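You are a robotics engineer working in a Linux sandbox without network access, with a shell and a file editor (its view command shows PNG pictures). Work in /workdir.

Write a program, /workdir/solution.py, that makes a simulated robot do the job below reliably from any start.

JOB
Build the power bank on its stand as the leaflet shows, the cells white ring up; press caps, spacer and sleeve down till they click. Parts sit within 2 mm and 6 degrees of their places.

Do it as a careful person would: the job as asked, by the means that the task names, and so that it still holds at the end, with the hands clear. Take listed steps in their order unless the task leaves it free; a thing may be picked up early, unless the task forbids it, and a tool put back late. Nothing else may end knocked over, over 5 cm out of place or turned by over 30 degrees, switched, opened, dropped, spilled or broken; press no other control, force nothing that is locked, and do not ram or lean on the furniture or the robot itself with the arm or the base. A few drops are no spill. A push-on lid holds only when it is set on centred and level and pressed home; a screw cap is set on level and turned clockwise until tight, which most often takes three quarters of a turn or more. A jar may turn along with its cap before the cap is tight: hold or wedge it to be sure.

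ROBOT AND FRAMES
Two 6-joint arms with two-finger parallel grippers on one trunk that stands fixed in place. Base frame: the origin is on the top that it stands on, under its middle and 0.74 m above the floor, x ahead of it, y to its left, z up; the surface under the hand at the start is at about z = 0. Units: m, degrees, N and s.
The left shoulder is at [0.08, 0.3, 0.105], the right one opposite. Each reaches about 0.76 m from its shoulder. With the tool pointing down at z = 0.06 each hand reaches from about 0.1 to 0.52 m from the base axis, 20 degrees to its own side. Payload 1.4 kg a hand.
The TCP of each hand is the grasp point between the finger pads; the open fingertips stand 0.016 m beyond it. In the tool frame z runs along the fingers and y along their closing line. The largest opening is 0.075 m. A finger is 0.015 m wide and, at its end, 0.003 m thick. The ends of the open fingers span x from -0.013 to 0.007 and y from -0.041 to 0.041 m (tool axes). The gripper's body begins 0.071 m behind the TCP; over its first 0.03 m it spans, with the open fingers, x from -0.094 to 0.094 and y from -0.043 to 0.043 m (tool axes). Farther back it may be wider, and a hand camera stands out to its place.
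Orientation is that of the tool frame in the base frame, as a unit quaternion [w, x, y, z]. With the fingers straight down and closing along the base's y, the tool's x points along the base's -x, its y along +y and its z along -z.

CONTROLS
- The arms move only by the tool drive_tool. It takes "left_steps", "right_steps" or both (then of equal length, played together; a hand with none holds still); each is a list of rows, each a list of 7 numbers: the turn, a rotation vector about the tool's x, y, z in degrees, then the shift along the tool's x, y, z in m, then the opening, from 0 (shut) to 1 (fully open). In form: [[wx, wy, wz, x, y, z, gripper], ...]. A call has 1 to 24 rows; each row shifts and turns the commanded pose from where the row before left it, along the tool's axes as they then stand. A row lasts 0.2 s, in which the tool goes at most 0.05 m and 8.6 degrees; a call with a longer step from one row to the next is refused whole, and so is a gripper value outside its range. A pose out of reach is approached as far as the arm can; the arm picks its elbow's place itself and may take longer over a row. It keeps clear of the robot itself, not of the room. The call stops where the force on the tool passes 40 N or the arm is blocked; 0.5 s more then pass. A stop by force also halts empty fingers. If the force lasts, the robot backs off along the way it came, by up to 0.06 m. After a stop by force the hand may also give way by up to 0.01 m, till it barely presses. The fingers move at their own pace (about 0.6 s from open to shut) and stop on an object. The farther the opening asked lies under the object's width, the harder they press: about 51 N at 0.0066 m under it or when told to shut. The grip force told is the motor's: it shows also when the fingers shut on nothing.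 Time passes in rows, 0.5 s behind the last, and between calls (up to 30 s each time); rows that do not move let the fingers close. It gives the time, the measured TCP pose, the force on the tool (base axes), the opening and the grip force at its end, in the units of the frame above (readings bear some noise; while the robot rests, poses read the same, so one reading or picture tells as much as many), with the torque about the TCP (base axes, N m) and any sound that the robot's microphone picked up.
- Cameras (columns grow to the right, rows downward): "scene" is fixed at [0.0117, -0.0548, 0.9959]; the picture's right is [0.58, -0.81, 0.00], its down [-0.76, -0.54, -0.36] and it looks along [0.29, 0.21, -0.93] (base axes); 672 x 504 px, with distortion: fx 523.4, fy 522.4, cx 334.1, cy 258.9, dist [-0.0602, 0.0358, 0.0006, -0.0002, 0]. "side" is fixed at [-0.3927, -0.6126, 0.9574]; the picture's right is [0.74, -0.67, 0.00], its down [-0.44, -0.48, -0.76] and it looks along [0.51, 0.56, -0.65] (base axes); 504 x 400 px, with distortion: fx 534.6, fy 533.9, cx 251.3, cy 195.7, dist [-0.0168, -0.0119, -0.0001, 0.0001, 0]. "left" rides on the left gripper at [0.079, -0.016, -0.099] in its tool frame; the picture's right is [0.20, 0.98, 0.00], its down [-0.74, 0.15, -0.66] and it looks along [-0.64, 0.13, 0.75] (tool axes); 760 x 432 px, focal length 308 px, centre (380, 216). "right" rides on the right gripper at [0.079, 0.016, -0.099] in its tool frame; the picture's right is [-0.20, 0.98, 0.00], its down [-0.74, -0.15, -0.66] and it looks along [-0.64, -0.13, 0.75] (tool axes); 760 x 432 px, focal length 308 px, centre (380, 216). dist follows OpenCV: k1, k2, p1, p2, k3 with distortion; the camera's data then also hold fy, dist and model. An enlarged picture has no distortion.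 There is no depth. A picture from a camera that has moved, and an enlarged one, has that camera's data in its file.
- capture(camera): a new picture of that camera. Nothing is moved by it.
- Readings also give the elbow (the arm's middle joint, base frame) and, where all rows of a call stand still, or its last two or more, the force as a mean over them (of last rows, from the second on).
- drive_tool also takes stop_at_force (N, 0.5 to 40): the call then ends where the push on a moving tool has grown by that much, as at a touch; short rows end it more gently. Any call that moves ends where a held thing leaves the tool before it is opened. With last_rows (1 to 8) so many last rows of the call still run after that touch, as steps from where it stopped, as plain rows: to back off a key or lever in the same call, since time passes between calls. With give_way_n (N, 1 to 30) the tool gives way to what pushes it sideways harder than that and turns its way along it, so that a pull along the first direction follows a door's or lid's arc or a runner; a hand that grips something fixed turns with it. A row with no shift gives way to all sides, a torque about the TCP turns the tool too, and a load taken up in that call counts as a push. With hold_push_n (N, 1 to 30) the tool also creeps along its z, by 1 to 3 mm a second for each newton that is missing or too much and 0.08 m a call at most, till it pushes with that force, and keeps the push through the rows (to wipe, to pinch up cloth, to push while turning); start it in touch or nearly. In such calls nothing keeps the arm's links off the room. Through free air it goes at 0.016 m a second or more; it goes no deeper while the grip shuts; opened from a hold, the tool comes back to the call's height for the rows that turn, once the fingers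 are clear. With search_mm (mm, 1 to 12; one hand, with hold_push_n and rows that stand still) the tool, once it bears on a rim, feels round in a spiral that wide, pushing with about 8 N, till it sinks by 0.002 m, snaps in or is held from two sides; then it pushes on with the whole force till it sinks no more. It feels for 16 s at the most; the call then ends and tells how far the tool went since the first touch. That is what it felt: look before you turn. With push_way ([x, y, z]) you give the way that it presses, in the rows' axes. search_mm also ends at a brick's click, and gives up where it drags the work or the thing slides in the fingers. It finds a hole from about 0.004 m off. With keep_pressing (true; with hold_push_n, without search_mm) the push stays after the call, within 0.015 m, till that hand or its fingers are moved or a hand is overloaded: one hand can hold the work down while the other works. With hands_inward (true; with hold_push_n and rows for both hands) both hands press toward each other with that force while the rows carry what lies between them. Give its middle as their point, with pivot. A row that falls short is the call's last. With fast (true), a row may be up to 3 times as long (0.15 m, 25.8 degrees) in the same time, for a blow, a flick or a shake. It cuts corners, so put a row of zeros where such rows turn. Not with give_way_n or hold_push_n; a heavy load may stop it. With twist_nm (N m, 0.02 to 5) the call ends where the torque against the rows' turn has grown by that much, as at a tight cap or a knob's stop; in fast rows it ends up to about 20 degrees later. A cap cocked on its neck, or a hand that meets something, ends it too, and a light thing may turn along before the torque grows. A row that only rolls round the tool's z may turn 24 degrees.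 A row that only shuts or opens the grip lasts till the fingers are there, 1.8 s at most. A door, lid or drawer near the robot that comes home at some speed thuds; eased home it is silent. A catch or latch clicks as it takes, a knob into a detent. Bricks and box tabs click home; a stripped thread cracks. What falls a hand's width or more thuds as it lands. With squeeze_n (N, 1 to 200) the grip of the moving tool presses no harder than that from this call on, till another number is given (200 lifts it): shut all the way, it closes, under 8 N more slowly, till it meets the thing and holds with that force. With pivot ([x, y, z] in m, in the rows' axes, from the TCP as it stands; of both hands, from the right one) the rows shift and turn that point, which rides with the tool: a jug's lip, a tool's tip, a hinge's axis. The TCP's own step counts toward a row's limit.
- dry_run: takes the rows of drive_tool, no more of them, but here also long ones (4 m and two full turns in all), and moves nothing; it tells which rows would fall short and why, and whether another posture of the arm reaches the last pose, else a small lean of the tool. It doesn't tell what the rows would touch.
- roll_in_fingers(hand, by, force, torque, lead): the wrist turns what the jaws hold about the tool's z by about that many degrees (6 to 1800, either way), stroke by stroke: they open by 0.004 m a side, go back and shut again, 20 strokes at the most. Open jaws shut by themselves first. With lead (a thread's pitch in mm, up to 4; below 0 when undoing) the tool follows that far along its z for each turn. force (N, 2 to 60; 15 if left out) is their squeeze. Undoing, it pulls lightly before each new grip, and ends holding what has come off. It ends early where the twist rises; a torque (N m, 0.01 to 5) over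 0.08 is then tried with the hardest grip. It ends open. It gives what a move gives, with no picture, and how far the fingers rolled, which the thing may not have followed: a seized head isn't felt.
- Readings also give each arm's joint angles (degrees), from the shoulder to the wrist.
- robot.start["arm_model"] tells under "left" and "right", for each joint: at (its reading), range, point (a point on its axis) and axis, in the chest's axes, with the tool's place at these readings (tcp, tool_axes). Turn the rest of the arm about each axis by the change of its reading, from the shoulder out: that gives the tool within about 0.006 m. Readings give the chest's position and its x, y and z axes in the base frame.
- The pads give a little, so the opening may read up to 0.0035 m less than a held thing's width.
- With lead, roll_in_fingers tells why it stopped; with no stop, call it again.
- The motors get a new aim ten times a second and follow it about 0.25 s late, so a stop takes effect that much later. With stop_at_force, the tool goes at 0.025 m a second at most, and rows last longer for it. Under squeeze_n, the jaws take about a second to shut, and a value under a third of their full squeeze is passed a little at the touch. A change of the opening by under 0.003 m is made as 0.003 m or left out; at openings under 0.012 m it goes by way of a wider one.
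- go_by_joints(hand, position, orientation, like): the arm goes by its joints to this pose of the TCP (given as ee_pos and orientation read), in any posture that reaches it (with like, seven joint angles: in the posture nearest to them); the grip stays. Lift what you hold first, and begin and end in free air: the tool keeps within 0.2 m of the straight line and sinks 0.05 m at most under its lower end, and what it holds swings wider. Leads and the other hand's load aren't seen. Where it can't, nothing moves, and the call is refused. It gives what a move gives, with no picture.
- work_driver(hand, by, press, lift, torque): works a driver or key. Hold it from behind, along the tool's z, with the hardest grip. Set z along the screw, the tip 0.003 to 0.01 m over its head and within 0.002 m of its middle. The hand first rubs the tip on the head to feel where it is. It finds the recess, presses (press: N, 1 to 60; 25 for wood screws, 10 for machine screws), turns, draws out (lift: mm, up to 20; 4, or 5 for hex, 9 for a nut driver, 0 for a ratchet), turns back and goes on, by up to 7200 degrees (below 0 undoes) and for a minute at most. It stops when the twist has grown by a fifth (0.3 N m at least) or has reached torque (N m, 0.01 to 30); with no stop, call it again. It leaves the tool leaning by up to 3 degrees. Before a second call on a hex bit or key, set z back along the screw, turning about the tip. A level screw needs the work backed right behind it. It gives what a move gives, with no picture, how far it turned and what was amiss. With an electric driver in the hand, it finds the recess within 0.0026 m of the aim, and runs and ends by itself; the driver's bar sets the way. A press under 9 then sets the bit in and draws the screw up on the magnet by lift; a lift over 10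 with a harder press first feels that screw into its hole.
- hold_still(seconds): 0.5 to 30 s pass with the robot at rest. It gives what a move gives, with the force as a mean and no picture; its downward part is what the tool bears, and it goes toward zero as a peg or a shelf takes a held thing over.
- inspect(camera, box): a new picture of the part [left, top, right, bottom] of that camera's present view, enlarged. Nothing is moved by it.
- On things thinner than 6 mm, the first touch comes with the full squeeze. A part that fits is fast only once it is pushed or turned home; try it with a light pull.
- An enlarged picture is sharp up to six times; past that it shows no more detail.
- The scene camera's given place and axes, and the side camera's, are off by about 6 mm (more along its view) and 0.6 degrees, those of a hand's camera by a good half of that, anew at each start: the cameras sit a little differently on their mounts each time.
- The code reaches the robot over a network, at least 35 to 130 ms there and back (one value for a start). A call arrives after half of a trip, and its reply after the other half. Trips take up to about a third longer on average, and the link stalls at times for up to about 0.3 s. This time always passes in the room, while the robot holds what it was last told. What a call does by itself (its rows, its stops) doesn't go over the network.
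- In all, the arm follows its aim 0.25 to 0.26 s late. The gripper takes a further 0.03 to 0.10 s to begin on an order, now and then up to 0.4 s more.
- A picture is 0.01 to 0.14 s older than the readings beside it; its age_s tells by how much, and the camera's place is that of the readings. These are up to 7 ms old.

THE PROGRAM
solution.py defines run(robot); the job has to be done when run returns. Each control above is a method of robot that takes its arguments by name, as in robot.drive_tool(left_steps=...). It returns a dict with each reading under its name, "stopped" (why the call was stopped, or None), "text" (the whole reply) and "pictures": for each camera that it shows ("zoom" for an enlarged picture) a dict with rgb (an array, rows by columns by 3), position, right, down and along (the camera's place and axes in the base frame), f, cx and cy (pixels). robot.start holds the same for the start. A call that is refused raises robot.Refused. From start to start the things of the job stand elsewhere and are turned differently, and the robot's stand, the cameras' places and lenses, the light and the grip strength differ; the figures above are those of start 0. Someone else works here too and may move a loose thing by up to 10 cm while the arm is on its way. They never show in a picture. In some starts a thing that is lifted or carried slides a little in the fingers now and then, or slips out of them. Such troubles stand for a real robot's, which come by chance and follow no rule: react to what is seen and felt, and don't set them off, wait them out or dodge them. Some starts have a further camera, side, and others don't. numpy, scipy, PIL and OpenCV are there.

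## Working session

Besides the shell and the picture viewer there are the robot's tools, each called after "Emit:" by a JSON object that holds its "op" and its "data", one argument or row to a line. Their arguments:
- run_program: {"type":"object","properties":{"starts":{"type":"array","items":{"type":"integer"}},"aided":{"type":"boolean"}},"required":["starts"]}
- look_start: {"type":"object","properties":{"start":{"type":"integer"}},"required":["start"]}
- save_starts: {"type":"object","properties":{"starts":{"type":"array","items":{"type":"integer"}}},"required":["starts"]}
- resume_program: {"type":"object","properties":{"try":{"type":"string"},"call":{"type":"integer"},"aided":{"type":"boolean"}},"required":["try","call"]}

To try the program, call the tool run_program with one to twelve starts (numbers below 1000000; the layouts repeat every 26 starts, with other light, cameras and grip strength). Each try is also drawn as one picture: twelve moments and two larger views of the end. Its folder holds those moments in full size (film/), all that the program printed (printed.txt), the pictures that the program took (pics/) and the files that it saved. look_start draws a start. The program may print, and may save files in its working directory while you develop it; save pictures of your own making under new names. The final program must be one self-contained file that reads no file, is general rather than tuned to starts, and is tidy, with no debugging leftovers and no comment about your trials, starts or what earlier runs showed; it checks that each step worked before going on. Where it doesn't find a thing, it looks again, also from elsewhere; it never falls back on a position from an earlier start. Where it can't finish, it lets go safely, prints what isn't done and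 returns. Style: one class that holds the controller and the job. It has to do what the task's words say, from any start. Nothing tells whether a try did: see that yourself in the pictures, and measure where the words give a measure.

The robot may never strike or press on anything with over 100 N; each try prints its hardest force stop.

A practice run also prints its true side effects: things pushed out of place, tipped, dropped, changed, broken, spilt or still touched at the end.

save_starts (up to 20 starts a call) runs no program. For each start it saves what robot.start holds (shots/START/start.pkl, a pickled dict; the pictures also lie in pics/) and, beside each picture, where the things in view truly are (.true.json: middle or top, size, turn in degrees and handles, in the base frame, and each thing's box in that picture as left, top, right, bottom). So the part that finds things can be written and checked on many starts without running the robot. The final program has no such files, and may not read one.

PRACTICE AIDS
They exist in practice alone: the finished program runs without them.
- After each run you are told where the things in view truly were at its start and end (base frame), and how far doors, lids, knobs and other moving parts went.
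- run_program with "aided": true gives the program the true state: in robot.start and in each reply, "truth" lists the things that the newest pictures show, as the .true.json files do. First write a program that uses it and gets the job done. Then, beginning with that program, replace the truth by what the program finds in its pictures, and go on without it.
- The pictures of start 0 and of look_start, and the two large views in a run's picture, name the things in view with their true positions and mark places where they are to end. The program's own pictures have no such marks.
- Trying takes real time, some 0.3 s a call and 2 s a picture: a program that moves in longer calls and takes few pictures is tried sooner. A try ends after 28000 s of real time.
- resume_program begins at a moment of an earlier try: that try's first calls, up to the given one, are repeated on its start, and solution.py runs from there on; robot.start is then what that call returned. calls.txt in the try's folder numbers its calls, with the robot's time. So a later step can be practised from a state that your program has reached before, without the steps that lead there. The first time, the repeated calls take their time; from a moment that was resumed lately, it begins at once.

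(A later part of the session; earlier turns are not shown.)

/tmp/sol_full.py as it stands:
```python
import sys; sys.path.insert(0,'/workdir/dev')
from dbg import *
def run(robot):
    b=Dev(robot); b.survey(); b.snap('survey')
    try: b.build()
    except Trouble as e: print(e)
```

```bash
cd /workdir && sed -n 420,837p src/g_class.py
```

```text
            known += [(apply(X, points), False) for X, other in others for points, _ in other.shape.loops]
        sights = []
        for view in views:
            eye, coarse = self.pose(view.camera), coarsened(view)
            patches = [(apply(inv(eye), points), filled) for points, filled in known]
            if 'fingers' in alike:
                patches += [(apply(X, points), True) for X, fingers, _ in view.fingers for points, _ in fingers.bodies]
            votes = colour_votes(coarse, thing.kind, covered(coarse, patches, 0.003), coarse.f / eye[2, 3])
            sights.append((coarse, eye, votes))
        return sights

    def close_views(self, thing):
        """Takes a hand to two places over the thing, from which it sees two sides of it at a slant. A look
        doesn't count where it has shown the thing to be elsewhere."""
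        eyes = np.array([(PEEKS @ hand.camera.pose)[:, :3, 3] for hand in self.hands])
        costs = excess(52 * DEG - np.arccos(unit(eyes)[..., 2]), (5 if thing.kind == 'dust cap' else 15) * DEG)
        costs += 3 * (np.linalg.norm(PEEKS[:, :3, 3], axis=1) > 0.1)
        costs += 3 * min(len(thing.tried), 3) * np.random.default_rng(len(thing.tried)).random(costs.shape)
        seen = 0
        for _ in range(6):
            middle = apply(self.pose(thing), thing.shape.middle) + EZ * 0.3 * max(thing.shape.high[2] - 0.02, 0)
            X, lines = frame(p=middle) @ PEEKS, middle + np.multiply.outer(np.linspace(0.1, 0.6, 10), eyes)
            screened = np.any([self.distance(t, lines) < 0.008 for t in self.found() if t is not thing], (0, 1))
            facing = np.abs(unit(eyes) @ self.pose(thing)[:3, 2])
            edge_on = excess(0.4 - facing, 0.15) * (thing.kind in ('plate', 'board'))
            total = self.crowding(X, 0, self.strain(X, 0) + costs + 15 * screened + edge_on, [], OPEN, 0.01)
            if total.min() > 70 or seen == 2:
                break
            h, k = np.unravel_index(total.argmin(), total.shape)
            hand, alike = self.hands[h], np.exp(-np.sum((eyes - eyes[h, k]) ** 2, -1) / 0.09 ** 2)
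            hand.opening = OPEN
            self.park(self.mate(hand))
            try:
                self.travel(hand, self.posture(hand, X[k]))
            except Trouble:
                costs[h] += 30 * alike[h] ** 4
                continue
            costs += 30 * alike
            costs[1 - h] += 5
            yield hand
            seen += np.linalg.norm(apply(self.pose(thing), thing.shape.middle) - middle) < 0.05
        if not seen:
            raise Trouble('a place cannot be seen from close by')

    def supported(self, thing, X):
        """Whether there is room for the thing at the pose X, and anything for it to rest on."""
        if room_distance(self.room(), apply(X, thing.shape.middle)[None] + 0.02 * EZ) < -0.005:
            return False
        points = placed(X, load_balls(np.eye(4), thing.shape))
        gaps = [self.distance(other, points).min() for other in self.others(thing)]
        return points[:, 2].min() < 0.022 or min(gaps) < 0.012

    def identify(self, thing, poses, views):
        """Gives the thing the pose that explains the most edges in the views: one of the given ones, either way
        up, or a rest on a level surface or on a seat at their place. In doubt it rests, and upright."""
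        def suppose(X, tilt):
            A = adjoint(shift(*thing.shape.middle) @ frame(X[:3, :3].T))
            self.restart(thing, None, X, A @ spread(4, 4, 4, tilt, tilt, 5) @ A.T)

        def rated(X, tilt):
            suppose(X, tilt)
            option = Record(pose=X, tilt=tilt, fitted=X, match=0, least=1, score=0)
            favour = (1.2 if X[2, 2] > 0.7 else 1) * (1.1 if tilt == 1 else 1)
            for view in views:
                if fit := self.measure(view, thing, STILL):
                    option.score += fit.count * max(2 * fit.match - 1, 0) * favour
                    option.least = min(option.least, fit.match)
                    if (match := fit.match * min(fit.share / 0.6, 1)) > option.match:
                        option.match, option.fitted = match, self.pose(view.camera) @ fit.pose
            return option

        twins, seats = thing.part.twins, [self.pose(self.stand) @ seat for seat in self.free_seats(thing.part)[::2]]
        rests, lowest = laid(thing.part, poses[0]), apply(poses[0], thing.shape.corners)[:, 2].min()
        rests += [shift(z=lowest) @ X for X in rests if lowest > 8 * MM]
        rests += [X for X in seats if np.linalg.norm(apply(X - poses[0], thing.shape.middle)) < 0.015]
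        options = [rated(X @ twin, 6) for X in poses for twin in twins] + [rated(X, 1) for X in rests]
        for option in sorted(options, key=lambda option: option.score)[-2:]:
            options += [rated(option.fitted @ twin, 3) for twin in twins]
        self.note('identify', thing, ' '.join('%d%s:%d/%d' % (tilt_of(o.pose) / DEG, 'r' * (o.tilt == 1), o.score, o.match * 100) for o in options))
        best = max(options, key=lambda option: option.score)
        suppose(best.pose, best.tilt)
        tinted = any(np.sum(votes[silhouette(view, inv(eye) @ best.fitted, thing.shape, 0)] - 0.4) > 0
                     for view, eye, votes in self.sights(views, thing))
        if best.match < 0.7 or best.least < 0.55 or not tinted or not self.supported(thing, best.fitted):
            return False
        if not any([self.observe(view, thing) for view in views]):
            return False
        if thing.kind == 'cell':
            self.read_ends(views, thing)
        X = self.pose(thing)
        gap = apply(X, thing.shape.corners)[:, 2].min() - self.floor(thing)
        if gap < 3 * MM:
            self.update(X[2:3, :3] @ self.rates(thing)[:3], np.eye(1) / (0.5 * MM) ** 2, [-gap / (0.5 * MM) ** 2])
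        return True

    def leads(self, thing, views):
        """Rough poses of the missing thing: first the least tried, and of those the ones near its last place."""
        def best(region):
            likely = likely_poses(sights, thing.shape, thing.part.rests, region, 0.05)
            return [X for X, merit in likely[:3] if merit > 0.06]

        def tries(X, places):
            return sum(np.linalg.norm((apply(X, thing.shape.middle) - place)[:2]) < 0.03 for place in places)

        sights, everywhere = self.sights(views, thing), np.c_[BENCH, [0, 0.03 + self.stack_height()]]
        poses, before = best(everywhere), len(thing.tried)
        if thing.last is not None:
            near = np.clip(thing.last + [[-0.13, -0.13, -1], [0.13, 0.13, 0.02]], *everywhere)
            poses = (best(near) or [shift(*thing.last[:2])]) + poses
        for X in sorted(poses, key=lambda X: tries(X, thing.tried)):
            middle = apply(X, thing.shape.middle)
            fresh = tries(X, thing.tried) < 3 and not tries(X, thing.tried[before:])
            if fresh and room_distance(self.room(), middle[None] + 0.04 * EZ) > 0:
                self.note('rough', thing, middle)
                yield X
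                thing.tried.append(middle)

    def examine(self, thing, X, views):
        """Looks from close by whether the thing lies near the pose X."""
        shape, wide, close = thing.shape, [], []
        self.restart(thing, None, X, STILL)
        region = np.c_[apply(X, shape.middle)[:2] + [[-0.08], [0.08]], [0, 0.03 + self.stack_height()]]
        for hand in self.close_views(thing):
            wide.append(self.kept(self.photograph(hand.camera)))
            for other in self.found():
                nearby = other.kind in ('stand', 'holder') or self.distance(other, apply(X, shape.middle)) < 0.08
                if nearby and other is not thing and (other.parent is None or other.part.snaps):
                    self.observe(wide[-1], other, 0.8)
            poses = likely_poses(self.sights(wide + views, thing), shape, thing.part.rests, region, 0.004)[:3]
            if poses[0][1] > 0.03:
                self.restart(thing, None, poses[0][0], STILL)
            close.append(self.kept(self.photograph(hand.camera, [thing])))
        self.note('closeup', thing, wide, close, views, [X for X, _ in poses])
        return self.identify(thing, [X for X, _ in poses], close[-2:])

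    def track_down(self, thing, views):
        """Finds a thing that may lie anyhow: roughly by its colour, then by its edges."""
        for X in self.leads(thing, views):
            try:
                if self.examine(thing, X, views):
                    thing.last = None
                    return
            except Trouble as trouble:
                print(f'{thing.kind}: {trouble}')
                self.let_go()
            thing.pose = None

    def in_place(self, thing, overview):
        """Whether a fitted part still sits in its seat, as far as the overview or else a look from close by shows."""
        if self.observe(overview, thing, 0.8):
            return True
        absent = False
        for hand in self.close_views(thing):
            self.observe(self.photograph(hand.camera), self.stand, 0.7, (STILL, SHOVE))
            fit = self.measure(self.photograph(hand.camera, [thing]), thing, STILL)
            if fit and fit.share >= 0.3:
                if fit.match > 0.6:
                    return True
                absent = True
        return not absent

    def uppermost(self):
        """The fitted parts that only rest in their seats, kind by kind from the top down."""
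        layers = [self.built(kind) for kind in reversed(PARTS) if self.built(kind)]
        return list(itertools.takewhile(lambda things: things[0].part.seats and not things[0].part.snaps, layers))

    def stack_height(self):
        return max(t.seat[2, 3] + t.shape.high[2] for t in self.built())

    # ------------------------------------------------------------ moving

    def joints(self, name):
        angles = np.array(self.reading[name + '_joint angles'])[[0, 1, 3, 4, 5, 6]]
        return (angles - [0, 0, 90, 0, 90, 0]) * SIGNS[name] * DEG

    def width(self, hand):
        return self.reading[hand.name + '_width']

    def take_reading(self, reading):
        """A joint that has turned has a new play, and its offset has changed a little."""
        self.reading = reading
        self.clicked |= 'snap' in reading['text']
        for hand in self.hands:
            read = self.joints(hand.name)
            travel, hand.read = np.abs(read - hand.read), read
            stays = np.exp(-travel / (0.6 * DEG))
            keep = np.ones(len(self.cov))
            keep[hand.slot] = np.r_[np.ones(6), stays]
            self.cov *= np.outer(keep, keep)
            hand.error[1] *= stays
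            drift = DRIFT ** 2 * (travel + 0.5 * travel[1:4].sum())
            self.loosen(hand, np.diag(np.r_[drift, PLAY ** 2 * (1 - stays ** 2)]))

    def anchor(self, hand):
        """Makes the present pose the commanded one, from which all rows are counted."""
        aim = hand.read
        X = forward(hand.base, aim)
        quaternion, angles = Rotation.from_matrix(X[:3, :3]).as_quat(), self.reading[hand.name + '_joint angles']
        self.take_reading(self.robot.go_by_joints(hand=hand.name, position=X[:3, 3].tolist(),
                                                  orientation=np.roll(quaternion, 1).tolist(), like=list(angles)))
        hand.aim, hand.anchored = aim, True

    def send(self, hand, aims, **options):
        """Leads the arm's command through the given joint angles. Close to the robot's body it asks first."""
        path = [hand.aim]
        for goal in aims:
            splits = (np.linspace(path[-1], goal, count) for count in itertools.count(2))
            path += list(next(split for split in splits if np.all(strides(hand.base, split) <= 1.05))[1:])
        for first in range(0, len(path) - 1, 24):
            stretch = np.array(path[first:first + 25])
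            rows = {hand.name + '_steps': [[*(d[3:] / DEG).tolist(), *d[:3].tolist(), hand.opening / OPEN]
                                           for d in steps(hand.base, stretch)]}
            close = hand.anchored and body_room(hand, stretch).min() < 0.015
            if close and 'fall short' in self.robot.dry_run(**rows)['text']:
                self.caution = min(self.caution + CAUTION, 4 * CAUTION)
                raise Trouble(f'the {hand.name} arm would meet the robot')
            self.take_reading(self.robot.drive_tool(**rows, **options))
            if self.reading['stopped'] or 'out of reach' in self.reading['text']:
                hand.aim, hand.anchored = hand.read, False
                for holder in self.hands:
                    if holder.held and f'{holder.name} hand): the held thing left' in self.reading['text']:
                        self.lose(holder)
                raise Trouble(f'the {hand.name} arm was stopped: {self.reading["stopped"] or "out of reach"}')
            hand.aim = stretch[-1]

    def follow(self, hand, goals, scatter=2.0, **options):
        """Leads each joint through the goals, ahead of them by the angle that its friction takes. What is
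        missed at the end corrects the tracked command and the friction, unless scatter is None (in touch)."""
        goals = np.array(goals)
        still = np.abs(goals - hand.read).max(0) < 0.06 * DEG
        aims, at, side, run, total = [], hand.read, np.zeros(6), np.zeros(6), 0
        for goal in goals:
            way = np.where(still | (np.abs(goal - at) < 1e-6), side, np.sign(goal - at))
            run, total = np.abs(goal - at) + run * (way == side), total + np.abs(goal - at).max()
            at, side = goal, way
            aims.append(np.clip(goal + hand.sag + hand.friction * side, *LIMITS))
        trail = np.array([hand.aim] + aims)
        try:
            self.send(hand, aims, **options)
            if scatter and strides(hand.base, [hand.read, goals[-1]]).max() > 0.8:
                hand.anchored = False
                raise Trouble(f'the {hand.name} arm is blocked')
        except Trouble:
            if 'left the tool' not in self.reading['text']:
                self.send(hand, trail[max(np.abs(trail - hand.read).sum(1).argmin() - 1, 0)::-1])
            raise
        hand.lag_cov += np.diag([0.2 * DEG, 0.12 * DEG]) ** 2 * total
        if scatter and self.push(hand) < TOUCH:
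            rates = np.c_[np.ones(6), side] * (run > 0.8 * DEG)[:, None]
            PH = np.einsum('jab,jb->ja', hand.lag_cov, rates)
            gain = PH / (np.sum(PH * rates, 1) + (scatter * SCATTER) ** 2)[:, None]
            change = gain * np.clip(goals[-1] - hand.read, -2 * DEG, 2 * DEG)[:, None]
            hand.lag_cov -= gain[:, :, None] * PH[:, None]
            hand.sag = np.clip(hand.sag + change[:, 0], -3.5 * DEG, 3.5 * DEG)
            hand.friction = np.clip(hand.friction + change[:, 1], 0.3 * FRICTION, 2 * FRICTION)

    def move(self, hand, stops, pace=1.0, **options):
        """Turns the joints to each stop in turn, easing in and out."""
        goals = [hand.read]
        for stop in stops:
            count = int(strides(hand.base, np.linspace(goals[-1], stop, 5)).sum(0).max() * 1.6 / pace) + 2
            goals += list(goals[-1] + np.outer(eased(count), stop - goals[-1]))
        self.follow(hand, goals[1:], **options)

    def glide(self, hand, X, speed=0.03, start=None, **options):
        """Takes the tool along a straight line to the pose X, from where it is or else from the given start."""
        start = self.pose(hand) if start is None else start
        d = offset(start, X)
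        count = int(max(np.linalg.norm(d[:3]), 0.15 * np.linalg.norm(d[3:])) / speed / 0.2) + 3
        self.follow(hand, [self.posture(hand, nudge(start, t * d)) for t in eased(count)], **options)

    def approach(self, hand, goal):
        """Brings the joints that are off the goal to it, slowly and always from the same side."""
        back = BACK * (np.abs(goal - hand.read) > 1e-9)
        start = np.maximum(goal - back, LIMITS[0])
        count = 3 + int(np.abs(start - hand.read).max() / (3 * DEG))
        self.follow(hand, [*(hand.read + np.outer(eased(count), start - hand.read)),
                           *(goal + np.outer(np.linspace(1, 0, 10) ** 2, start - goal))], 1.0)

    def lower(self, hand, X, within, short=4 * MM):
        """Takes the tool straight down to the pose X, and mends its height with the shoulder. It may stop
        short by so much where it meets something."""
        self.glide(hand, X, 0.02)
        for _ in range(7):
            miss = offset(X, self.pose(hand))
            self.note('lowered', miss)
            high = self.pose(hand)[2, 3] - X[2, 3]
            if self.push(hand) > TOUCH:
                if high < short:
                    return
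                self.send(hand, [hand.read + hand.sag])
                self.rise(hand, 0.02)
                raise Trouble(f'the {hand.name} fingers have landed on something')
            if abs(miss[0]) > 3.5 * MM or abs(miss[1]) > 2.5 * MM:
                self.glide(hand, frame(p=0.008 * upward(X)) @ X)
                self.glide(hand, X, 0.01)
            elif abs(high) > within:
                self.approach(hand, hand.read + SHOULDER_ONLY * high / self.reach(hand))
            else:
                return

    def reach(self, hand):
        """The shoulder's lever."""
        return np.linalg.norm(self.pose(hand)[:2, 3] - hand.base[:2]) - SHOULDER[0]

    def give(self, hand):
        """How far the command has to lie under what the tool bears on for a push of a few newtons."""
        return np.clip(0.07 * self.reach(hand) ** 2, 0.004, 0.012)

    def grip(self, hand, opening, **options):
        hand.opening = float(np.clip(opening, 0, OPEN))
        self.send(hand, [hand.aim], **options)

    def posture(self, hand, X):
        """The joint readings that bring the tool to the pose X, or as near to it as they can. Where a joint
        is at its limit, the place of the fingertips counts for more than their direction."""
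        inward = unit((hand.base - X[:3, 3]) * [1, 1, 0] - EZ * max(X[2, 3] - 0.2, 0))
        while np.isnan(q := inverse(hand.base, X)).any():
            X = frame(p=0.01 * inward) @ X
            if not inward @ (hand.base - X[:3, 3]) > 0:
                raise Trouble('a pose is out of reach')
        error, weights = hand.error.sum(0), np.diag([1, 1, 1, 0.03, 0.03, 0.03]) @ adjoint(shift(z=-TIP))
        low, high = np.maximum(LIMITS[0] + DEG + error, np.minimum(q, STRETCHED)), LIMITS[1] - DEG + error
        for _ in range(0 if np.all(q == q.clip(low, high)) else 4):
            q = q.clip(low, high)
            A = weights @ jacobian(hand.base, q) * ((q > low) & (q < high))
            q = q + np.linalg.solve(A.T @ A + 1e-4 * np.eye(6), A.T @ weights @ offset(forward(hand.base, q), X))
        return q.clip(low, high) - error

    def stance(self, hand, outward, roll=0, radius=0.2, lean=3):
        """The folded arm, its hand over everything on the table, swung outward and with its wrist rolled."""
        side = np.sign(hand.base[1])
        X = flat(*hand.base, side * outward) @ shift(radius, 0, 0.165) @ turn(EY, -lean * DEG) @ DOWN
        return inverse(hand.base, X) - side * roll * np.eye(6)[5]

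    def room(self):
        """The distance field. On a card that holds none of the parts there may be things too small for the map."""
        if self.field is None:
            foreign = self.cards & np.all([self.distance(rib, FEET) > 0.08 for rib in self.ribs], 0)
            self.field = distance_field(np.maximum(self.heights, 0.025 * foreign), self.bins)
        return self.field

    def clearance(self, hand, q, near=(), width=None):
        """The room that the arm has to spare in each posture. The fingers may touch the near things. With
        a width, it is that of the empty hand, so wide open, when the other arm is out of the way."""
        q, carried = np.nan_to_num(q), hand_balls(hand, width or max(hand.opening, self.width(hand)))
        if hand.held and not width:
            carried = np.vstack([carried, load_balls(hand.held.pose, hand.held.shape)])
        centres, radii, spare = arm_balls(hand.base, q + hand.error.sum(0), carried)
        gaps = np.minimum(room_distance(self.room(), centres) + 0.005, centres[..., 2] + 0.01 * (radii < 0.004))
        for X, radius, height in FIXTURES:
            own = (np.arange(len(radii)) >= len(carried)) & np.allclose(X[:3, 3], hand.base)
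            apart = prism_distance(X, (radius, radius, height), radius, centres)
            gaps = np.minimum(gaps, apart - np.minimum(radii, 0.015) + own)
        for thing in self.found() + self.ribs:
            if all(thing is not h.held for h in self.hands):
                exempt = (radii < 0.015) * any(thing is t for t in near)
                topples = thing.kind == 'cell' and thing.parent is None and abs(thing.pose[2, 2]) > 0.7
                gaps = np.minimum(gaps, self.distance(thing, centres) + exempt - 3 * MM * topples)
        if not width:
            mate = self.mate(hand)
            for centre, radius, _ in zip(*arm_balls(mate.base, mate.read + mate.error.sum(0), ROUGH_HAND)):
                gaps = np.minimum(gaps, np.linalg.norm(centres - centre, axis=-1) - radius - 0.02)
        return np.minimum((gaps - radii - spare).min(-1), body_room(hand, q + hand.sag) - self.caution)

    def mate(self, hand):
        return self.hands[hand is self.hands[0]]

    def route(self, hand, goal):
        """Stops on a clear way to the goal: lifted and drawn in as far as the things on the way demand."""
        def lifted(q):
            X = forward(hand.base, q + hand.error.sum(0))
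            inward = unit((hand.base - X[:3, 3]) * [1, 1, 0])
            room = max(np.linalg.norm(X[:2, 3] - hand.base[:2]) - 0.2, -0.1)
            stops = [self.posture(hand, frame(p=EZ * up + inward * min(back, room)) @ X)
                     for up in (0.03, 0.06, 0.1, 0.15, 0.2) for back in (0, 0.06, 0.14, 0.3) if back < 2 * up]
            return [q] + [stop for stop in stops if abs(stop[0] - q[0]) < 50 * DEG]

        ends = np.array([hand.read, goal])
        poses, slim = forward(hand.base, ends), np.minimum(self.clearance(hand, ends), 0.02)

        def spare(a, b):
            q = np.linspace(a, b, int(np.abs(b - a).max() / (4 * DEG)) + 3)
            away = np.linalg.norm((forward(hand.base, q)[:, None] - poses) * [0.05, 0.05, 0.05, 1], axis=(2, 3))
            wanted = np.minimum(slim - 0.003 + 0.12 * away, 0.022).min(1)
            return min((self.clearance(hand, q) - wanted).min(), 0)

        def length(a, b):
            return np.abs((b - a) * [2, 3, 2, 1, 1, 0.7]).max() + 0.1 * (a is not b)

        starts, finishes = ([(q, spare(end, q) if k else 0) for k, q in enumerate(lifted(end))] for end in ends)
        ways = sorted(itertools.product(starts, finishes), key=lambda w: (
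            length(starts[0][0], w[0][0]) + length(w[0][0], w[1][0]) + length(w[1][0], finishes[0][0])))
        best, stops = -np.inf, None
        for (a, room_a), (b, room_b) in ways:
            if min(room_a, room_b) > best and (room := min(room_a, room_b, spare(a, b))) > best:
                best, stops = room, [a, b, goal]
            if best == 0:
                break
        self.note('route', hand, best, stops)
        return [q for q, before in zip(stops, [hand.read] + stops) if np.abs(q - before).max() > 1e-9], best

    def travel(self, hand, goal):
        if not hand.anchored and self.clearance(hand, hand.read) > 0.008:
            self.anchor(hand)
        stops, room = self.route(hand, goal)
        if room < -0.015:
            raise Trouble(f'the {hand.name} arm has no clear way')
        if stops:
            self.move(hand, stops, 0.3 if room < -0.004 else 0.8 if hand.held else 1.0)

    def park(self, hand, outward=60, roll=0):
        """Folds the arm and swings it outward by so many degrees, or as near to that as there is room."""
        stances = np.array([self.stance(hand, a * DEG, roll * DEG) for a in np.linspace(outward, 0, 5)])
        best = stances[np.minimum(self.clearance(hand, stances, width=OPEN), 0.03).argmax()]
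        if np.abs(best - hand.read).max() > 3 * DEG:
            self.travel(hand, best)
```

```bash
cd /workdir && cat dev/sol_full.py; cat dev/sol_res.py; sed -n 1,80p dev/dbg.py; cat dev/make.py; cat dev/lg.sh
```

```text
import sys; sys.path.insert(0,'/workdir/dev')
from dbg import *
class Full(Dev):
    def build(s): s.snap('survey'); super().build()
def run(robot):
    Full(robot).run()
import sys; sys.path.insert(0,'/workdir/dev')
from dbg import *
class Short(Dev):
    def wanted(s): return super().wanted()[:1] if len(s.built()) < 3 else []
def run(robot):
    b=Short.load(None,'/workdir/runs/079_start255/state_survey.pkl')
    b.robot=Counter(robot); b.keep=True; b.setbacks=(Trouble,robot.Refused,ValueError)
    b.take_reading(b.robot.hold_still(seconds=0.5))
    for h in b.hands: h.aim,h.anchored=h.read,False; b.anchor(h)
    cap=b.found('foot cap')[0]; b.miss(cap); cap.last=np.array([.235,.28,.03])
    b.troubles[:]=10
    b.recover(); b.snap('recovered')
    try: b.build()
    except Trouble as e: print(e)
from lib import *
import lib,os
U=np.array([MM]*3+[DEG]*3)
class Counter:
    def __init__(s,robot,n=0): s._r=robot; s.n=n; s.start=robot.start; s.Refused=robot.Refused; s.last=robot.start; s.truth={}
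    def __getattr__(s,k):
        f=getattr(s._r,k)
        def g(**kw):
            s.n+=1; r=f(**kw)
            if r.get('truth'): s.seen=r['truth']
            if 'text' in r and k not in('inspect','capture'):
                t=[l for l in r['text'].split('\n') if not l.startswith(('left_','right_','chest','clock','truth','stops so far')) and 'allow a turn' not in l]
                if any(t): LOG('   TEXT',' | '.join(t)[:300])
            return r
        return g
_log=[None]
def LOG(*a):
    if _log[0] is None: _log[0]=open('log.txt','w')
    print(*a,file=_log[0],flush=True)
def f2(a,n=2): return '['+' '.join(f'{x:.{n}f}' for x in np.ravel(a))+']'
def pack(v): return Record(**{**{k:x for k,x in v.__dict__.items() if k not in('tints','coarse')},'image':cv2.imencode('.jpg',np.clip(v.image*.8,0,255).astype(np.uint8),[1,97,cv2.IMWRITE_JPEG_SAMPLING_FACTOR,cv2.IMWRITE_JPEG_SAMPLING_FACTOR_444])[1]})
class Dev(PowerBankBuilder):
    keep=True
    def __init__(s,robot):
        super().__init__(Counter(robot)); s.obs=[]
    def note(s,what,*a):
        n=s.robot.n
        if what in('observe','fingers','adopt'):
            view,thing,Z,fit,good=a
            LOG(n,what,thing.kind,getattr(view.camera,'name','kept'),'f%d'%view.f,'OK' if good else 'NO',*(['None'] if fit is None else ['m%.2f s%.2f'%(fit.match,fit.share),f2(offset(Z,fit.pose)/U,1)]))
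            if s.keep and view.image.shape[0]<1000:
                if not hasattr(view,'id'):
                    view.id=len(glob.glob('view*.jpg')); cv2.imwrite('view%03d.jpg'%view.id,np.clip(view.image[...,::-1]*.8,0,255).astype(np.uint8),[1,96])
                with open('obs.pkl','ab') as f: pickle.dump(dict(n=n,id=view.id,f=view.f,centre=view.centre,kind=thing.kind,Z=Z,fit=fit,good=good,held=any(thing.parent is h for h in s.hands),built=getattr(thing,'seat',None) is not None,
                    blockers=[(Y,next((k for k in MODELS if MODELS[k] is m),None) or m.bodies[0][0][0,1]*2-.00036,g) for Y,m,g in (s.blockers(view,thing,Z) if what!='fingers' else [])]),f)
        elif what=='closeup':
            if s.keep:
                s.views=[pack(v) for v in a[1]+a[2]+a[3]]; s.extra=(s.things.index(a[0]) if False else [t is a[0] for t in s.things].index(True),a[4],s.true(a[0])); s.snap('close%d'%n); s.views=None
        elif what=='route': LOG(n,'route',a[0].name,'%.1f'%(a[1]*1e3),f2(np.array(a[2])[:,:3]/DEG,0))
        elif what=='plan':
            l=a[0]; g=s.pose(l.thing)@l.turn@l.grip@l.skew; LOG(n,'PLAN',l.thing.kind,f2(s.pose(l.thing)[:3,3]*1e3,0),'tilt %.0f'%(tilt_of(s.pose(l.thing))/DEG),l.hand.name,'w%.0f'%(l.width*1e3),'skew',f2(rotvec(l.skew[:3,:3])[::2]/DEG,0),'tip',f2(apply(l.grip,EZ*TIP)*1e3,0),'lean %.0f roll %.0f cost %.1f'%(np.arcsin(-g[2,0])/DEG,np.arcsin(g[2,1])/DEG,l.cost),'seat %.0f/%d'%(l.seat[0,3]*1e3,l.seat[0,0]) if l.seat is not None else 'aside')
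        elif what=='misfit': LOG(n,what,a[0].kind,f2(a[1]/U,1),'F',f2([s.push(h) for h in s.hands if h.held],1))
        elif what=='done': s.tell(a[0].kind); s.snap('%s%d'%(a[0].kind.replace(' ',''),len(s.built(a[0].kind))))
        else: LOG(n,what,*[x.kind if hasattr(x,'kind') else f2(x/U) if np.shape(x)==(6,) else f2(x*1e3,0) if np.shape(x)==(3,) else '%.2f'%(x*1e3) if isinstance(x,float) else x for x in a])
    def follow(s,hand,goals,scatter=2.,**o):
        r0=hand.read
        try: super().follow(hand,goals,scatter,**o)
        finally: LOG(s.robot.n,'   mv',hand.name[0],len(goals),'t%.0f'%s.reading['clock'],'d',f2((goals[-1]-r0)/DEG,1),'miss',f2((hand.read-goals[-1])/DEG),'F',f2(s.reading[hand.name+'_contact_force'],1))
    def send(s,hand,aims,**o):
        r0,a0=hand.read,hand.aim
        try: super().send(hand,aims,**o)
        finally:
            if s.keep:
                with open('moves.pkl','ab') as f: pickle.dump(dict(n=s.robot.n,hand=hand.name,r0=r0,a0=a0,aims=np.array(aims),r1=hand.read,held=hand.held and hand.held.kind,F=s.reading[hand.name+'_contact_force'],T=s.reading[hand.name+'_torque'],who=[sys._getframe(k).f_code.co_name for k in (1,2,3,4)],stop=s.reading['stopped'],sag=hand.sag,fr=hand.friction,t=s.reading['clock']),f)
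    def search(s,views):
        if not isinstance(s.robot,Record):
            s.views=[pack(v) for v in views]
            s.snap('search%d'%s.robot.n); s.views=None
        return super().search(views)
    def true(s,t):
        T=[u for u in getattr(s.robot,'seen',None) or [] if KIND.get(u['name'])==t.kind]
        if not T or t.pose is None: return None
        c=apply(s.pose(t),t.shape.middle); u=min(T,key=lambda u:np.linalg.norm(c-u['centre']))
        LOG('   TRUTH',t.kind,f2(np.array(u['centre'])*1e3,0),'z',u['foot_top_z'],'yaw',u['yaw'],'tilt',u.get('tilt'),'| est',f2(c*1e3,0),'yaw %.0f tilt %.0f'%(yaw_of(s.pose(t))/DEG,tilt_of(s.pose(t))/DEG)); return u
    def identify(s,t,*a):
        r=super().identify(t,*a); LOG(s.robot.n,'IDENT',r); s.true(t); return r
    def tell(s,*kinds):
        T=getattr(s.robot,'seen',None)
        if not T: return
        st=[t for t in T if 'stand' in t['name']]
        if st: s.tstand=st[0]
        S=inv(flat(*s.tstand['centre'][:2],0,s.tstand['yaw']*DEG))
        for t in T:
            c=apply(S,t['centre'])
            if KIND.get(t['name']) in kinds and np.linalg.norm(c[:2])<.07: LOG('   TRUE',KIND[t['name']],f2(c*1e3,1),t['foot_top_z'],'yaw',(t['yaw']-s.tstand['yaw']+90)%180-90,'tilt',t.get('tilt'))
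    def snap(s,tag):
        r=s.robot; s.robot=None; sb=s.__dict__.pop('setbacks',None); s.n=r.n; fl=s.field; s.field=None; rd=s.reading; s.reading={k:v for k,v in rd.items() if k!='pictures'}
        pickle.dump(s.__dict__,open(f'state_{tag}.pkl','wb')); s.robot=r; s.setbacks=sb; s.field=fl; s.reading=rd; LOG('SNAP',tag,r.n)
    @classmethod
    def load(c,robot,path):
"""make.py [out] : concatenates src/ into one file without the logging hook"""
import glob,re,sys,ast
s=''.join(open(f).read() for f in sorted(glob.glob('/workdir/src/*.py')))
s=s.replace("\n    def note(self, *what):\n        pass\n","")
s=re.sub(r"^ *self\.note\(.*\)\n","",s,flags=re.M)
assert 'note(' not in s
ast.parse(s)
open(sys.argv[1] if len(sys.argv)>1 else '/workdir/solution.py','w').write(s)
print(len(s.splitlines()),'lines; longest',max(map(len,s.splitlines())))
#!/bin/bash
# lg.sh run [from] [to] : condensed log
awk -v a=${2:-0} -v b=${3:-99999} '{if($1+0>0)n=$1} n>=a&&n<=b' runs/$1/log.txt | grep -vE " (kept|scene) f|TEXT stops so far: [0-9]*, the hardest at [0-9]* N$" | grep -vE "${X:-   mv|allow a|route|observe|lowered|adopt|fingers}" | cut -c1-${W:-130}
```

```bash
cd /workdir && sed -n 1,360p src/i_handle.py
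```

```text
    # ------------------------------------------------------------ handling

    def look(self, hand, things, zoom=True):
        view = self.photograph(hand.camera, things if zoom else ())
        return [self.observe(view, thing) for thing in things]

    def feel(self, view, thing, least, *slips):
        """Observes a held thing that may have slid in the fingers, by so many times the usual slip."""
        return self.observe(view, thing, least, [finger_spread(thing.pose, SLIP * k ** 2) for k in slips])

    def regard(self, hand, X):
        """Takes the held thing to one side of the pose X, higher up where there is little room on the way from
        there, and looks how it sits in the fingers."""
        thing = hand.held
        goal = self.posture(hand, X @ inv(thing.pose))

        def option(aside, up):
            q = self.posture(hand, shift(z=0.028 + up) @ X @ shift(y=aside) @ inv(thing.pose))
            room = self.clearance(hand, np.linspace(q, goal, 7)[:4]).min()
            return excess(0.012 - room, 0.004) + 30 * up, q

        sides = [min((option(aside, up) for up in (0, 0.03, 0.06)), key=lambda o: o[0]) for aside in (0.065, -0.065)]
        sides.sort(key=lambda o: o[0] + np.abs(o[1] - hand.read).sum() + excess(-self.route(hand, o[1])[1], 0.003))
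        self.note('regard', *[o[0] / 1000 for o in sides], forward(hand.base, sides[0][1])[2, 3] - forward(hand.base, goal)[2, 3])
        for _, q in sides:
            self.travel(hand, q)
            if self.feel(self.photograph(hand.camera, [thing]), thing, 0.68, 0.4, 1.5):
                return
            if self.feel(self.photograph(hand.camera), thing, 0.75, 2.5):
                return
        raise Trouble(f'the {thing.kind} sits badly in the fingers')

    def find_place(self, view, thing):
        """Observes the parts that show the thing's place, and tells whether any is seen. The stand slides easily."""
        return any([self.observe(view, guide, 0.6, (STILL, SHOVE) if guide is self.stand else (STILL,))
                    for guide in self.guides(thing)])

    def watch(self, hand):
        """Looks at the held thing close to its place, where the dark foot cap is lost in its own shadow. Tells
        whether the place is seen, for which the arm may have to be taken as farther off than it was thought."""
        thing = hand.held
        view = self.photograph(hand.camera, [thing] + self.guides(thing)[:1])
        if thing.kind != 'foot cap':
            self.feel(view, thing, 0.7, 0.05, 1)
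        if self.find_place(view, thing):
            return True
        self.loosen(hand, WANDER)
        return self.find_place(view, thing)

    def lose(self, hand):
        thing, hand.held = hand.held, None
        self.miss(thing)

    def unsure(self, thing, across, up, tilt, spin):
        """Widens the estimate of a thing at rest: mm and degrees in the base's axes."""
        X = self.pose(thing)
        spin = 0.01 if thing.kind == 'cell' and X[2, 2] > 0.7 else spin
        self.loosen(thing, level_spread(X, across, across, up, tilt, tilt, spin))

    def rise(self, hand, height):
        X = self.pose(hand)
        self.glide(hand, frame(p=height * (EZ if hand.held else upward(X))) @ X, 0.04)

    def hover(self, hand, thing, grip, height):
        """Takes the hand to a height over its grip, and makes sure that the thing is still there."""
        self.attempt = (hand.name, X := self.pose(thing) @ grip)
        self.park(self.mate(hand))
        heights = height + min(2 * self.doubt(hand, thing), 0.03), height
        q = np.array([self.posture(hand, frame(p=way * h) @ X) for h in heights for way in (upward(X), EZ)])
        self.travel(hand, q[np.minimum(self.clearance(hand, q), 0.004).argmax()])
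        if self.doubt(hand, hand.camera) > 0.003:
            self.study_fingers(hand)
        self.unsure(thing, 3, 0.3, 0.2, 3)
        self.confirm(self.photograph(hand.camera), thing)

    def confirm(self, view, thing):
        """Misses a thing that doesn't show. Where it was missed before and found again, less of it has to."""
        least = 0.45 if any(self.distance(thing, place) < 0 for place in thing.tried) else 0.6
        if not self.observe(view, thing, least, (STILL, level_spread(self.pose(thing), 8, 8, 5, 0.5, 0.5, 3))):
            self.miss(thing)
            thing.tried.append(thing.last)
            raise Trouble(f'the {thing.kind} is not where it was')

    def centre(self, hand, thing, above, within):
        """Brings the open fingers to a pose over the thing, evenly on both sides of it."""
        self.move(hand, [self.posture(hand, above())], 0.3)
        if not self.look(hand, [thing])[0] and thing is not self.mate(hand).held:
            self.confirm(self.photograph(hand.camera, [thing]), thing)
        for _ in range(3):
            if abs(offset(above(), self.pose(hand))[1]) < within:
                break
            self.approach(hand, self.posture(hand, above()))

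    def close_on(self, hand, thing, width, leeway=0.0):
        """Shuts the fingers, and tells whether they have met the thing where it is that wide."""
        self.grip(hand, 0, squeeze_n=thing.part.squeeze)
        self.note('width', thing, self.width(hand))
        hand.bite = self.width(hand)
        return -4 * MM < hand.bite - width < 2 * MM + leeway

    def pick(self, leg):
        hand, thing, entry = leg.hand, leg.thing, leg.grip @ leg.skew
        self.relabel(thing, leg.turn)

        def over(height):
            X = self.pose(thing) @ entry
            return frame(p=height * upward(X)) @ X

        askew = np.abs(rotvec(leg.skew[:3, :3]))
        width = leg.width + askew @ [0.01, 0, 0.02]
        depth = depth_of(self.pose(thing), thing.shape, entry) + askew[0] * width / 2
        q = np.array([self.posture(hand, over(height)) for height in (0, 0.015, 0.03)])
        near = [thing] + self.built() * (thing.parent is self.stand)
        hand.opening = max(width + np.array([0.03, 0.024, 0.019, 0.014]),
                           key=lambda w: min(self.clearance(hand, q, near, w).min(), 0.005) + (0.05 - askew[0]) * w)
        self.hover(hand, thing, entry, min(depth, 0.04) + 0.03)
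        self.centre(hand, thing, lambda: over(depth + 0.012), 0.2 * (hand.opening - width))
        grounded = max(self.floor(thing) + 1.5 * MM - tip_height(over(0), hand.opening), 0)
        self.lower(hand, over(grounded), (0.7 if thing.part.thin else 2.5) * MM, max(depth / 2, 4 * MM))
        if grounded > 0.5 * MM:
            self.glide(hand, shift(z=-0.003) @ over(0), 0.012, scatter=None)
        if not self.close_on(hand, thing, leg.width, width - leg.width):
            self.grip(hand, max(self.width(hand), width) + 0.012)
            self.rise(hand, depth + 0.02)
            if thing.strayed:
                self.miss(thing)
            raise Trouble(f'the {thing.kind} was not gripped well')
        halfway = offset(leg.grip, entry) / 2
        X = inv(nudge(leg.grip, halfway + offset(entry, self.relative(thing, hand)[0]) * [1, 0, 1, 0, 1, 0]))
        seated = thing.parent is self.stand
        thing.home = None if seated or thing.strayed or askew.any() else self.pose(thing)
        yielded = np.diag(np.r_[0.005 * askew[[0, 0, 0]], askew / 2] ** 2)
        self.take(hand, thing, X, spread(1, 0.3, 1, 1, 1.5, 0.5) + yielded)
        self.rise(hand, 0.025 + seated * thing.part.lead)

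    def rake(self, thing, hand, start, pull):
        """Lowers the closed fingers at a thing and draws it along. As it may tumble, it is looked for anew."""
        hand.opening = 0.0
        self.hover(hand, thing, start, 0.035)
        self.centre(hand, thing, lambda: shift(z=0.02) @ self.pose(thing) @ start, 0.002)
        X = self.pose(thing) @ start
        self.lower(hand, X, 1.5 * MM)
        if thing.kind == 'plate' or self.flush(thing):
            X = shift(z=-2 * MM - self.give(hand)) @ X
            self.glide(hand, X, 0.012, scatter=None)
            self.note('bearing', self.push(hand) / 1000)
        self.glide(hand, pull @ X, 0.02, X, scatter=None)
        self.note('raked', offset(pull @ X, self.pose(hand)), self.push(hand) / 1000)
        self.rise(hand, 0.035)
        thing.pose, self.caution = pull @ thing.pose, CAUTION
        self.miss(thing)
        self.look_around(LOOKOUTS[0])

    def take(self, hand, thing, X, cov):
        self.restart(thing, hand, X, finger_spread(X, cov))
        hand.held, thing.tried = thing, []

    def hand_over(self, giver):
        """Turns the held thing over by passing it to the other hand, and gives that hand."""
        thing, taker = giver.held, self.mate(giver)
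        X, grip, width = self.meeting(giver)
        self.attempt = (giver.name, X)
        self.travel(giver, self.posture(giver, X))
        self.feel(self.photograph(giver.camera, [thing]), thing, 0.68, 0.4, 1.5)
        taker.opening = width + 0.024

        def before(distance):
            return self.pose(thing) @ grip @ shift(z=-distance)

        self.travel(taker, self.posture(taker, before(0.07)))
        for hand in self.hands:
            self.loosen(hand, WANDER)
        self.look(taker, [thing], zoom=False)
        self.centre(taker, thing, lambda: before(0.025), 0.002)
        self.glide(taker, before(0), 0.015)
        self.look(taker, [thing])
        for _ in range(4):
            miss = offset(before(0), self.pose(taker))
            self.note('met', miss)
            if np.all(np.abs(miss[:3]) < np.array([3, 3, 1.2]) * MM) or np.linalg.norm(miss[:3]) > 0.012:
                break
            self.approach(taker, self.posture(taker, before(0)))
        X = inv(nudge(grip, offset(before(0), self.pose(taker)) * [1, 0, 1, 0, 1, 0]))
        if not self.close_on(taker, thing, width):
            self.grip(taker, width + 0.024)
            self.glide(taker, before(0.07))
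            self.park(taker)
            raise Trouble(f'the {thing.kind} was not taken over')
        giver.held, thing.home = None, None
        self.take(taker, thing, X, spread(1.5, 0.5, 1.5, 2, 2, 2))
        self.grip(giver, self.width(giver) + 0.016)
        self.glide(giver, self.pose(giver) @ shift(z=-0.07), 0.04)
        self.park(giver)
        return taker

    def set_aside(self, hand):
        """Stands the held thing on the table, from where it can be fetched with a better grip."""
        self.feel(self.photograph(hand.camera), hand.held, 0.68, 0.4, 1.5)
        spot, cost = self.resting_spot(hand)
        if cost > PASSING and hand.held.kind != 'sleeve':
            hand = self.hand_over(hand)
            spot, _ = self.resting_spot(hand)
        self.put_down(hand, spot)

    def release(self, hand, parent, gap):
        """Opens the fingers and draws them up till they are clear of the thing."""
        thing, hand.held = hand.held, None
        depth = depth_of(self.pose(thing), thing.shape, inv(thing.pose))
        self.attach(thing, parent)
        self.grip(hand, self.width(hand) + gap)
        self.rise(hand, depth + 0.02)
        return thing

    def put_down(self, hand, spot):
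        thing = hand.held
        self.attempt = (hand.name, spot @ inv(thing.pose))
        self.park(self.mate(hand))
        self.travel(hand, self.posture(hand, shift(z=0.025) @ spot @ inv(thing.pose)))
        self.feel(self.photograph(hand.camera, [thing]), thing, 0.68, 0.4, 1.5)
        self.glide(hand, shift(z=0.008) @ spot @ inv(thing.pose))
        self.glide(hand, shift(z=-0.005) @ spot @ inv(thing.pose), 0.012, scatter=None)
        X = self.pose(thing)
        self.release(hand, None, 0.015)
        self.settle(hand, thing, shift(*(X - spot)[:2, 3]) @ spot)

    def settle(self, hand, thing, X, doubt=5):
        """Looks where a thing that was let go at the pose X has come to rest, within some mm and degrees of it."""
        self.restart(thing, None, X, STILL)
        self.unsure(thing, doubt, 0.4, 0.3, doubt - 2)
        if not self.look(hand, [thing], zoom=False)[0]:
            self.miss(thing)
            raise Trouble(f'the {thing.kind} is not where it was set down')

    def relabel(self, thing, T):
        """Gives the thing other axes in which it has the same shape."""
        self.redefine(thing, thing.parent, thing.pose @ T, adjoint(inv(T)) @ np.eye(len(self.cov))[thing.slot])

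    # ------------------------------------------------------------ the lying sleeve

    def tip(self, hand, X, dip, pinch, shares):
        """Turns the sleeve, which lies at the pose X, about its far edge by each share of the dip in turn."""
        self.follow(hand, [self.posture(hand, X @ hooking(DIPS[dip], s) @ PINCHES[pinch]) for s in shares], None)

    def hook(self, hand, sleeve, end, dip, pinch):
        """Tips up that end of the lying sleeve with one finger, and pinches its wall."""
        hand.opening = BITE * np.tan(DIPS[dip]) + 0.012
        self.hover(hand, sleeve, end @ BEFORE[dip, pinch], 0.03)
        self.centre(hand, sleeve, lambda: self.pose(sleeve) @ end @ BEFORE[dip, pinch], 0.002)
        X = self.pose(sleeve) @ end
        self.glide(hand, X @ HOOKED[dip, pinch], 0.015)
        self.note('hooked', offset(X @ HOOKED[dip, pinch], self.pose(hand)))
        self.tip(hand, X, dip, pinch, eased(16))
        self.grip(hand, 0, squeeze_n=sleeve.part.squeeze)
        self.note('width', sleeve, self.width(hand))
        self.restart(sleeve, hand, inv(end @ RIM @ PINCHES[pinch]), spread(2, 0.5, 3, 2, 3, 1))
        hand.held, hand.bite, sleeve.home = sleeve, 0.0, None
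        self.rise(hand, 0.02)
        if not self.feel(self.photograph(hand.camera), sleeve, 0.6, 0, 1):
            self.grip(hand, hand.opening + 0.03)
            self.lose(hand)
            raise Trouble('the sleeve was not caught')

    def lay_down(self, hand, spot, end, dip, pinch):
        """Sets the far edge of the pinched sleeve on the table and lowers it about that edge."""
        sleeve, X = hand.held, spot @ end
        self.travel(hand, self.posture(hand, shift(z=0.02) @ X @ TIPPED[dip, pinch]))
        self.glide(hand, shift(z=-0.002) @ X @ TIPPED[dip, pinch], 0.02, scatter=None)
        hand.held = None
        self.restart(sleeve, None, spot, STILL)
        self.grip(hand, BITE * np.tan(DIPS[dip]) + 0.012)
        self.tip(hand, X, dip, pinch, 1 - eased(16))
        self.glide(hand, X @ BEFORE[dip, pinch])
        self.rise(hand, 0.03)
        self.settle(hand, sleeve, spot)

    def stand_up(self, sleeve, reluctance):
        """Sets the lying sleeve upright. Where its top end is hard to get at, it is first laid the other way round."""
        for hand in self.hands:
            self.park(hand)
        self.read_label(self.photograph(self.scene, [sleeve]), sleeve)
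        costs = np.array([self.hook_costs(sleeve, self.pose(sleeve) @ end) for end in ENDS])
        costs[1] += 12 + reluctance
        other_end, h, dip, pinch = np.unravel_index(costs.argmin(), costs.shape)
        self.note('HOOK', other_end, h, dip, pinch, costs.min() / 1000, costs[1 - other_end].min() / 1000)
        hand = self.hands[h]
        self.hook(hand, sleeve, ENDS[other_end], dip, pinch)
        if other_end:
            spot, dip = self.turning_spot(hand, pinch)
            self.lay_down(hand, spot, ENDS[1], dip, pinch)
        else:
            self.set_aside(hand)

    # ------------------------------------------------------------ fitting

    def guides(self, thing):
        """The built parts that show the thing's place: of the cells, the two that are nearest to it."""
        cells = sorted(self.built('cell'), key=lambda t: np.linalg.norm(self.relative(t, thing)[0][:2, 3]))
        groups = [cells[:2] if kind == 'cell' else self.built(kind) for kind in thing.part.guides]
        return [t for group in groups for t in group if t is not thing]

    def place_of(self, thing, seat, height=0.0):
        """The thing's pose at a height over its seat, going by where the part that takes it really sits."""
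        base = self.built(thing.part.guides[0])[0]
        origin, stand = self.pose(base) @ inv(base.seat), self.pose(self.stand)
        axes = stand @ turn(EZ, yaw_of(inv(stand) @ origin)) @ seat
        entry = frame(axes[:3, :3], apply(origin, seat[:3, 3] + EZ * thing.part.lead))
        return entry @ shift(z=height - thing.part.lead)

    def misfit(self, thing, seat):
        """How far the thing is off its seat: sideways at its worse end, in height, and in tilt."""
        miss = offset(self.place_of(thing, seat), self.pose(thing))
        self.note('misfit', thing, miss)
        return sideways(miss, thing.shape), miss[2], np.linalg.norm(miss[3:5])

    def crossing(self, hand, entry, q):
        """The posture, and the held thing's miss, when the shoulder alone lowers it from q to its entry."""
        q = q.copy()
        for _ in range(3):
            X = forward(hand.base, np.array([q, q + [0, 1e-4, 0, 0, 0, 0]]) + hand.error.sum(0))
            z = (inv(entry) @ X @ hand.held.pose)[:, 2, 3]
            q[1] -= z[0] * 1e-4 / (z[1] - z[0])
        return q, offset(entry, forward(hand.base, q + hand.error.sum(0)) @ hand.held.pose)

    def align(self, hand, seat):
        """Sets all joints but the shoulder for the entry, so that the last descent needs that joint alone.
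        Each round turns just the joints whose own scatter is less than the miss that they mend."""
        thing = hand.held
        weights = np.array([1, 1, 0, 0.03, 0.03, lever(thing.shape)]) / MM
        goal = self.posture(hand, self.place_of(thing, seat, thing.part.lead) @ inv(thing.pose))
        goal[1] -= 0.008 / self.reach(hand)
        for attempt in range(12):
            self.approach(hand, goal)
            seen = self.watch(hand)
            entry = self.place_of(thing, seat, thing.part.lead)
            posture, miss = self.crossing(hand, entry, hand.read)
            self.note('align', thing, miss, sideways(miss, thing.shape))
            level = np.linalg.norm(miss[3:5]) < 1.3 * DEG
            if seen and level and sideways(miss, thing.shape) < (0.7 + 0.05 * attempt) * MM:
                break
            rates = np.array([self.crossing(hand, entry, hand.read + 1e-3 * e)[1] - miss for e in np.eye(6)]).T / 1e-3
            goal = hand.read + best_turns(rates * weights[:, None], miss * weights)
            gap = (self.crossing(hand, entry, goal)[0][1] - goal[1]) * self.reach(hand)
            if not 0.0055 < gap < 0.013:
                goal[1] += (gap - 0.008) / self.reach(hand)
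        return posture[1]

    def push(self, hand):
        return self.reading[hand.name + '_contact_force'][2]

    def sink(self, hand, seat, shoulder):
        """Lowers the held thing by the shoulder, past the given angle, till it is in or bears on something."""
        part = hand.held.part
        way = shoulder - hand.read[1] + part.sink / self.reach(hand)
        self.follow(hand, hand.read + np.outer(eased(8), SHOULDER_ONLY * way), None)
        for _ in range(8):
            inside = self.misfit(hand.held, seat)[1] < part.lead - part.sink + 0.5 * MM
            if inside or self.push(hand) > (8 if part.sink > 2 * MM else 3):
                break
            self.send(hand, [hand.aim + SHOULDER_ONLY * 0.003 / self.reach(hand)])
```

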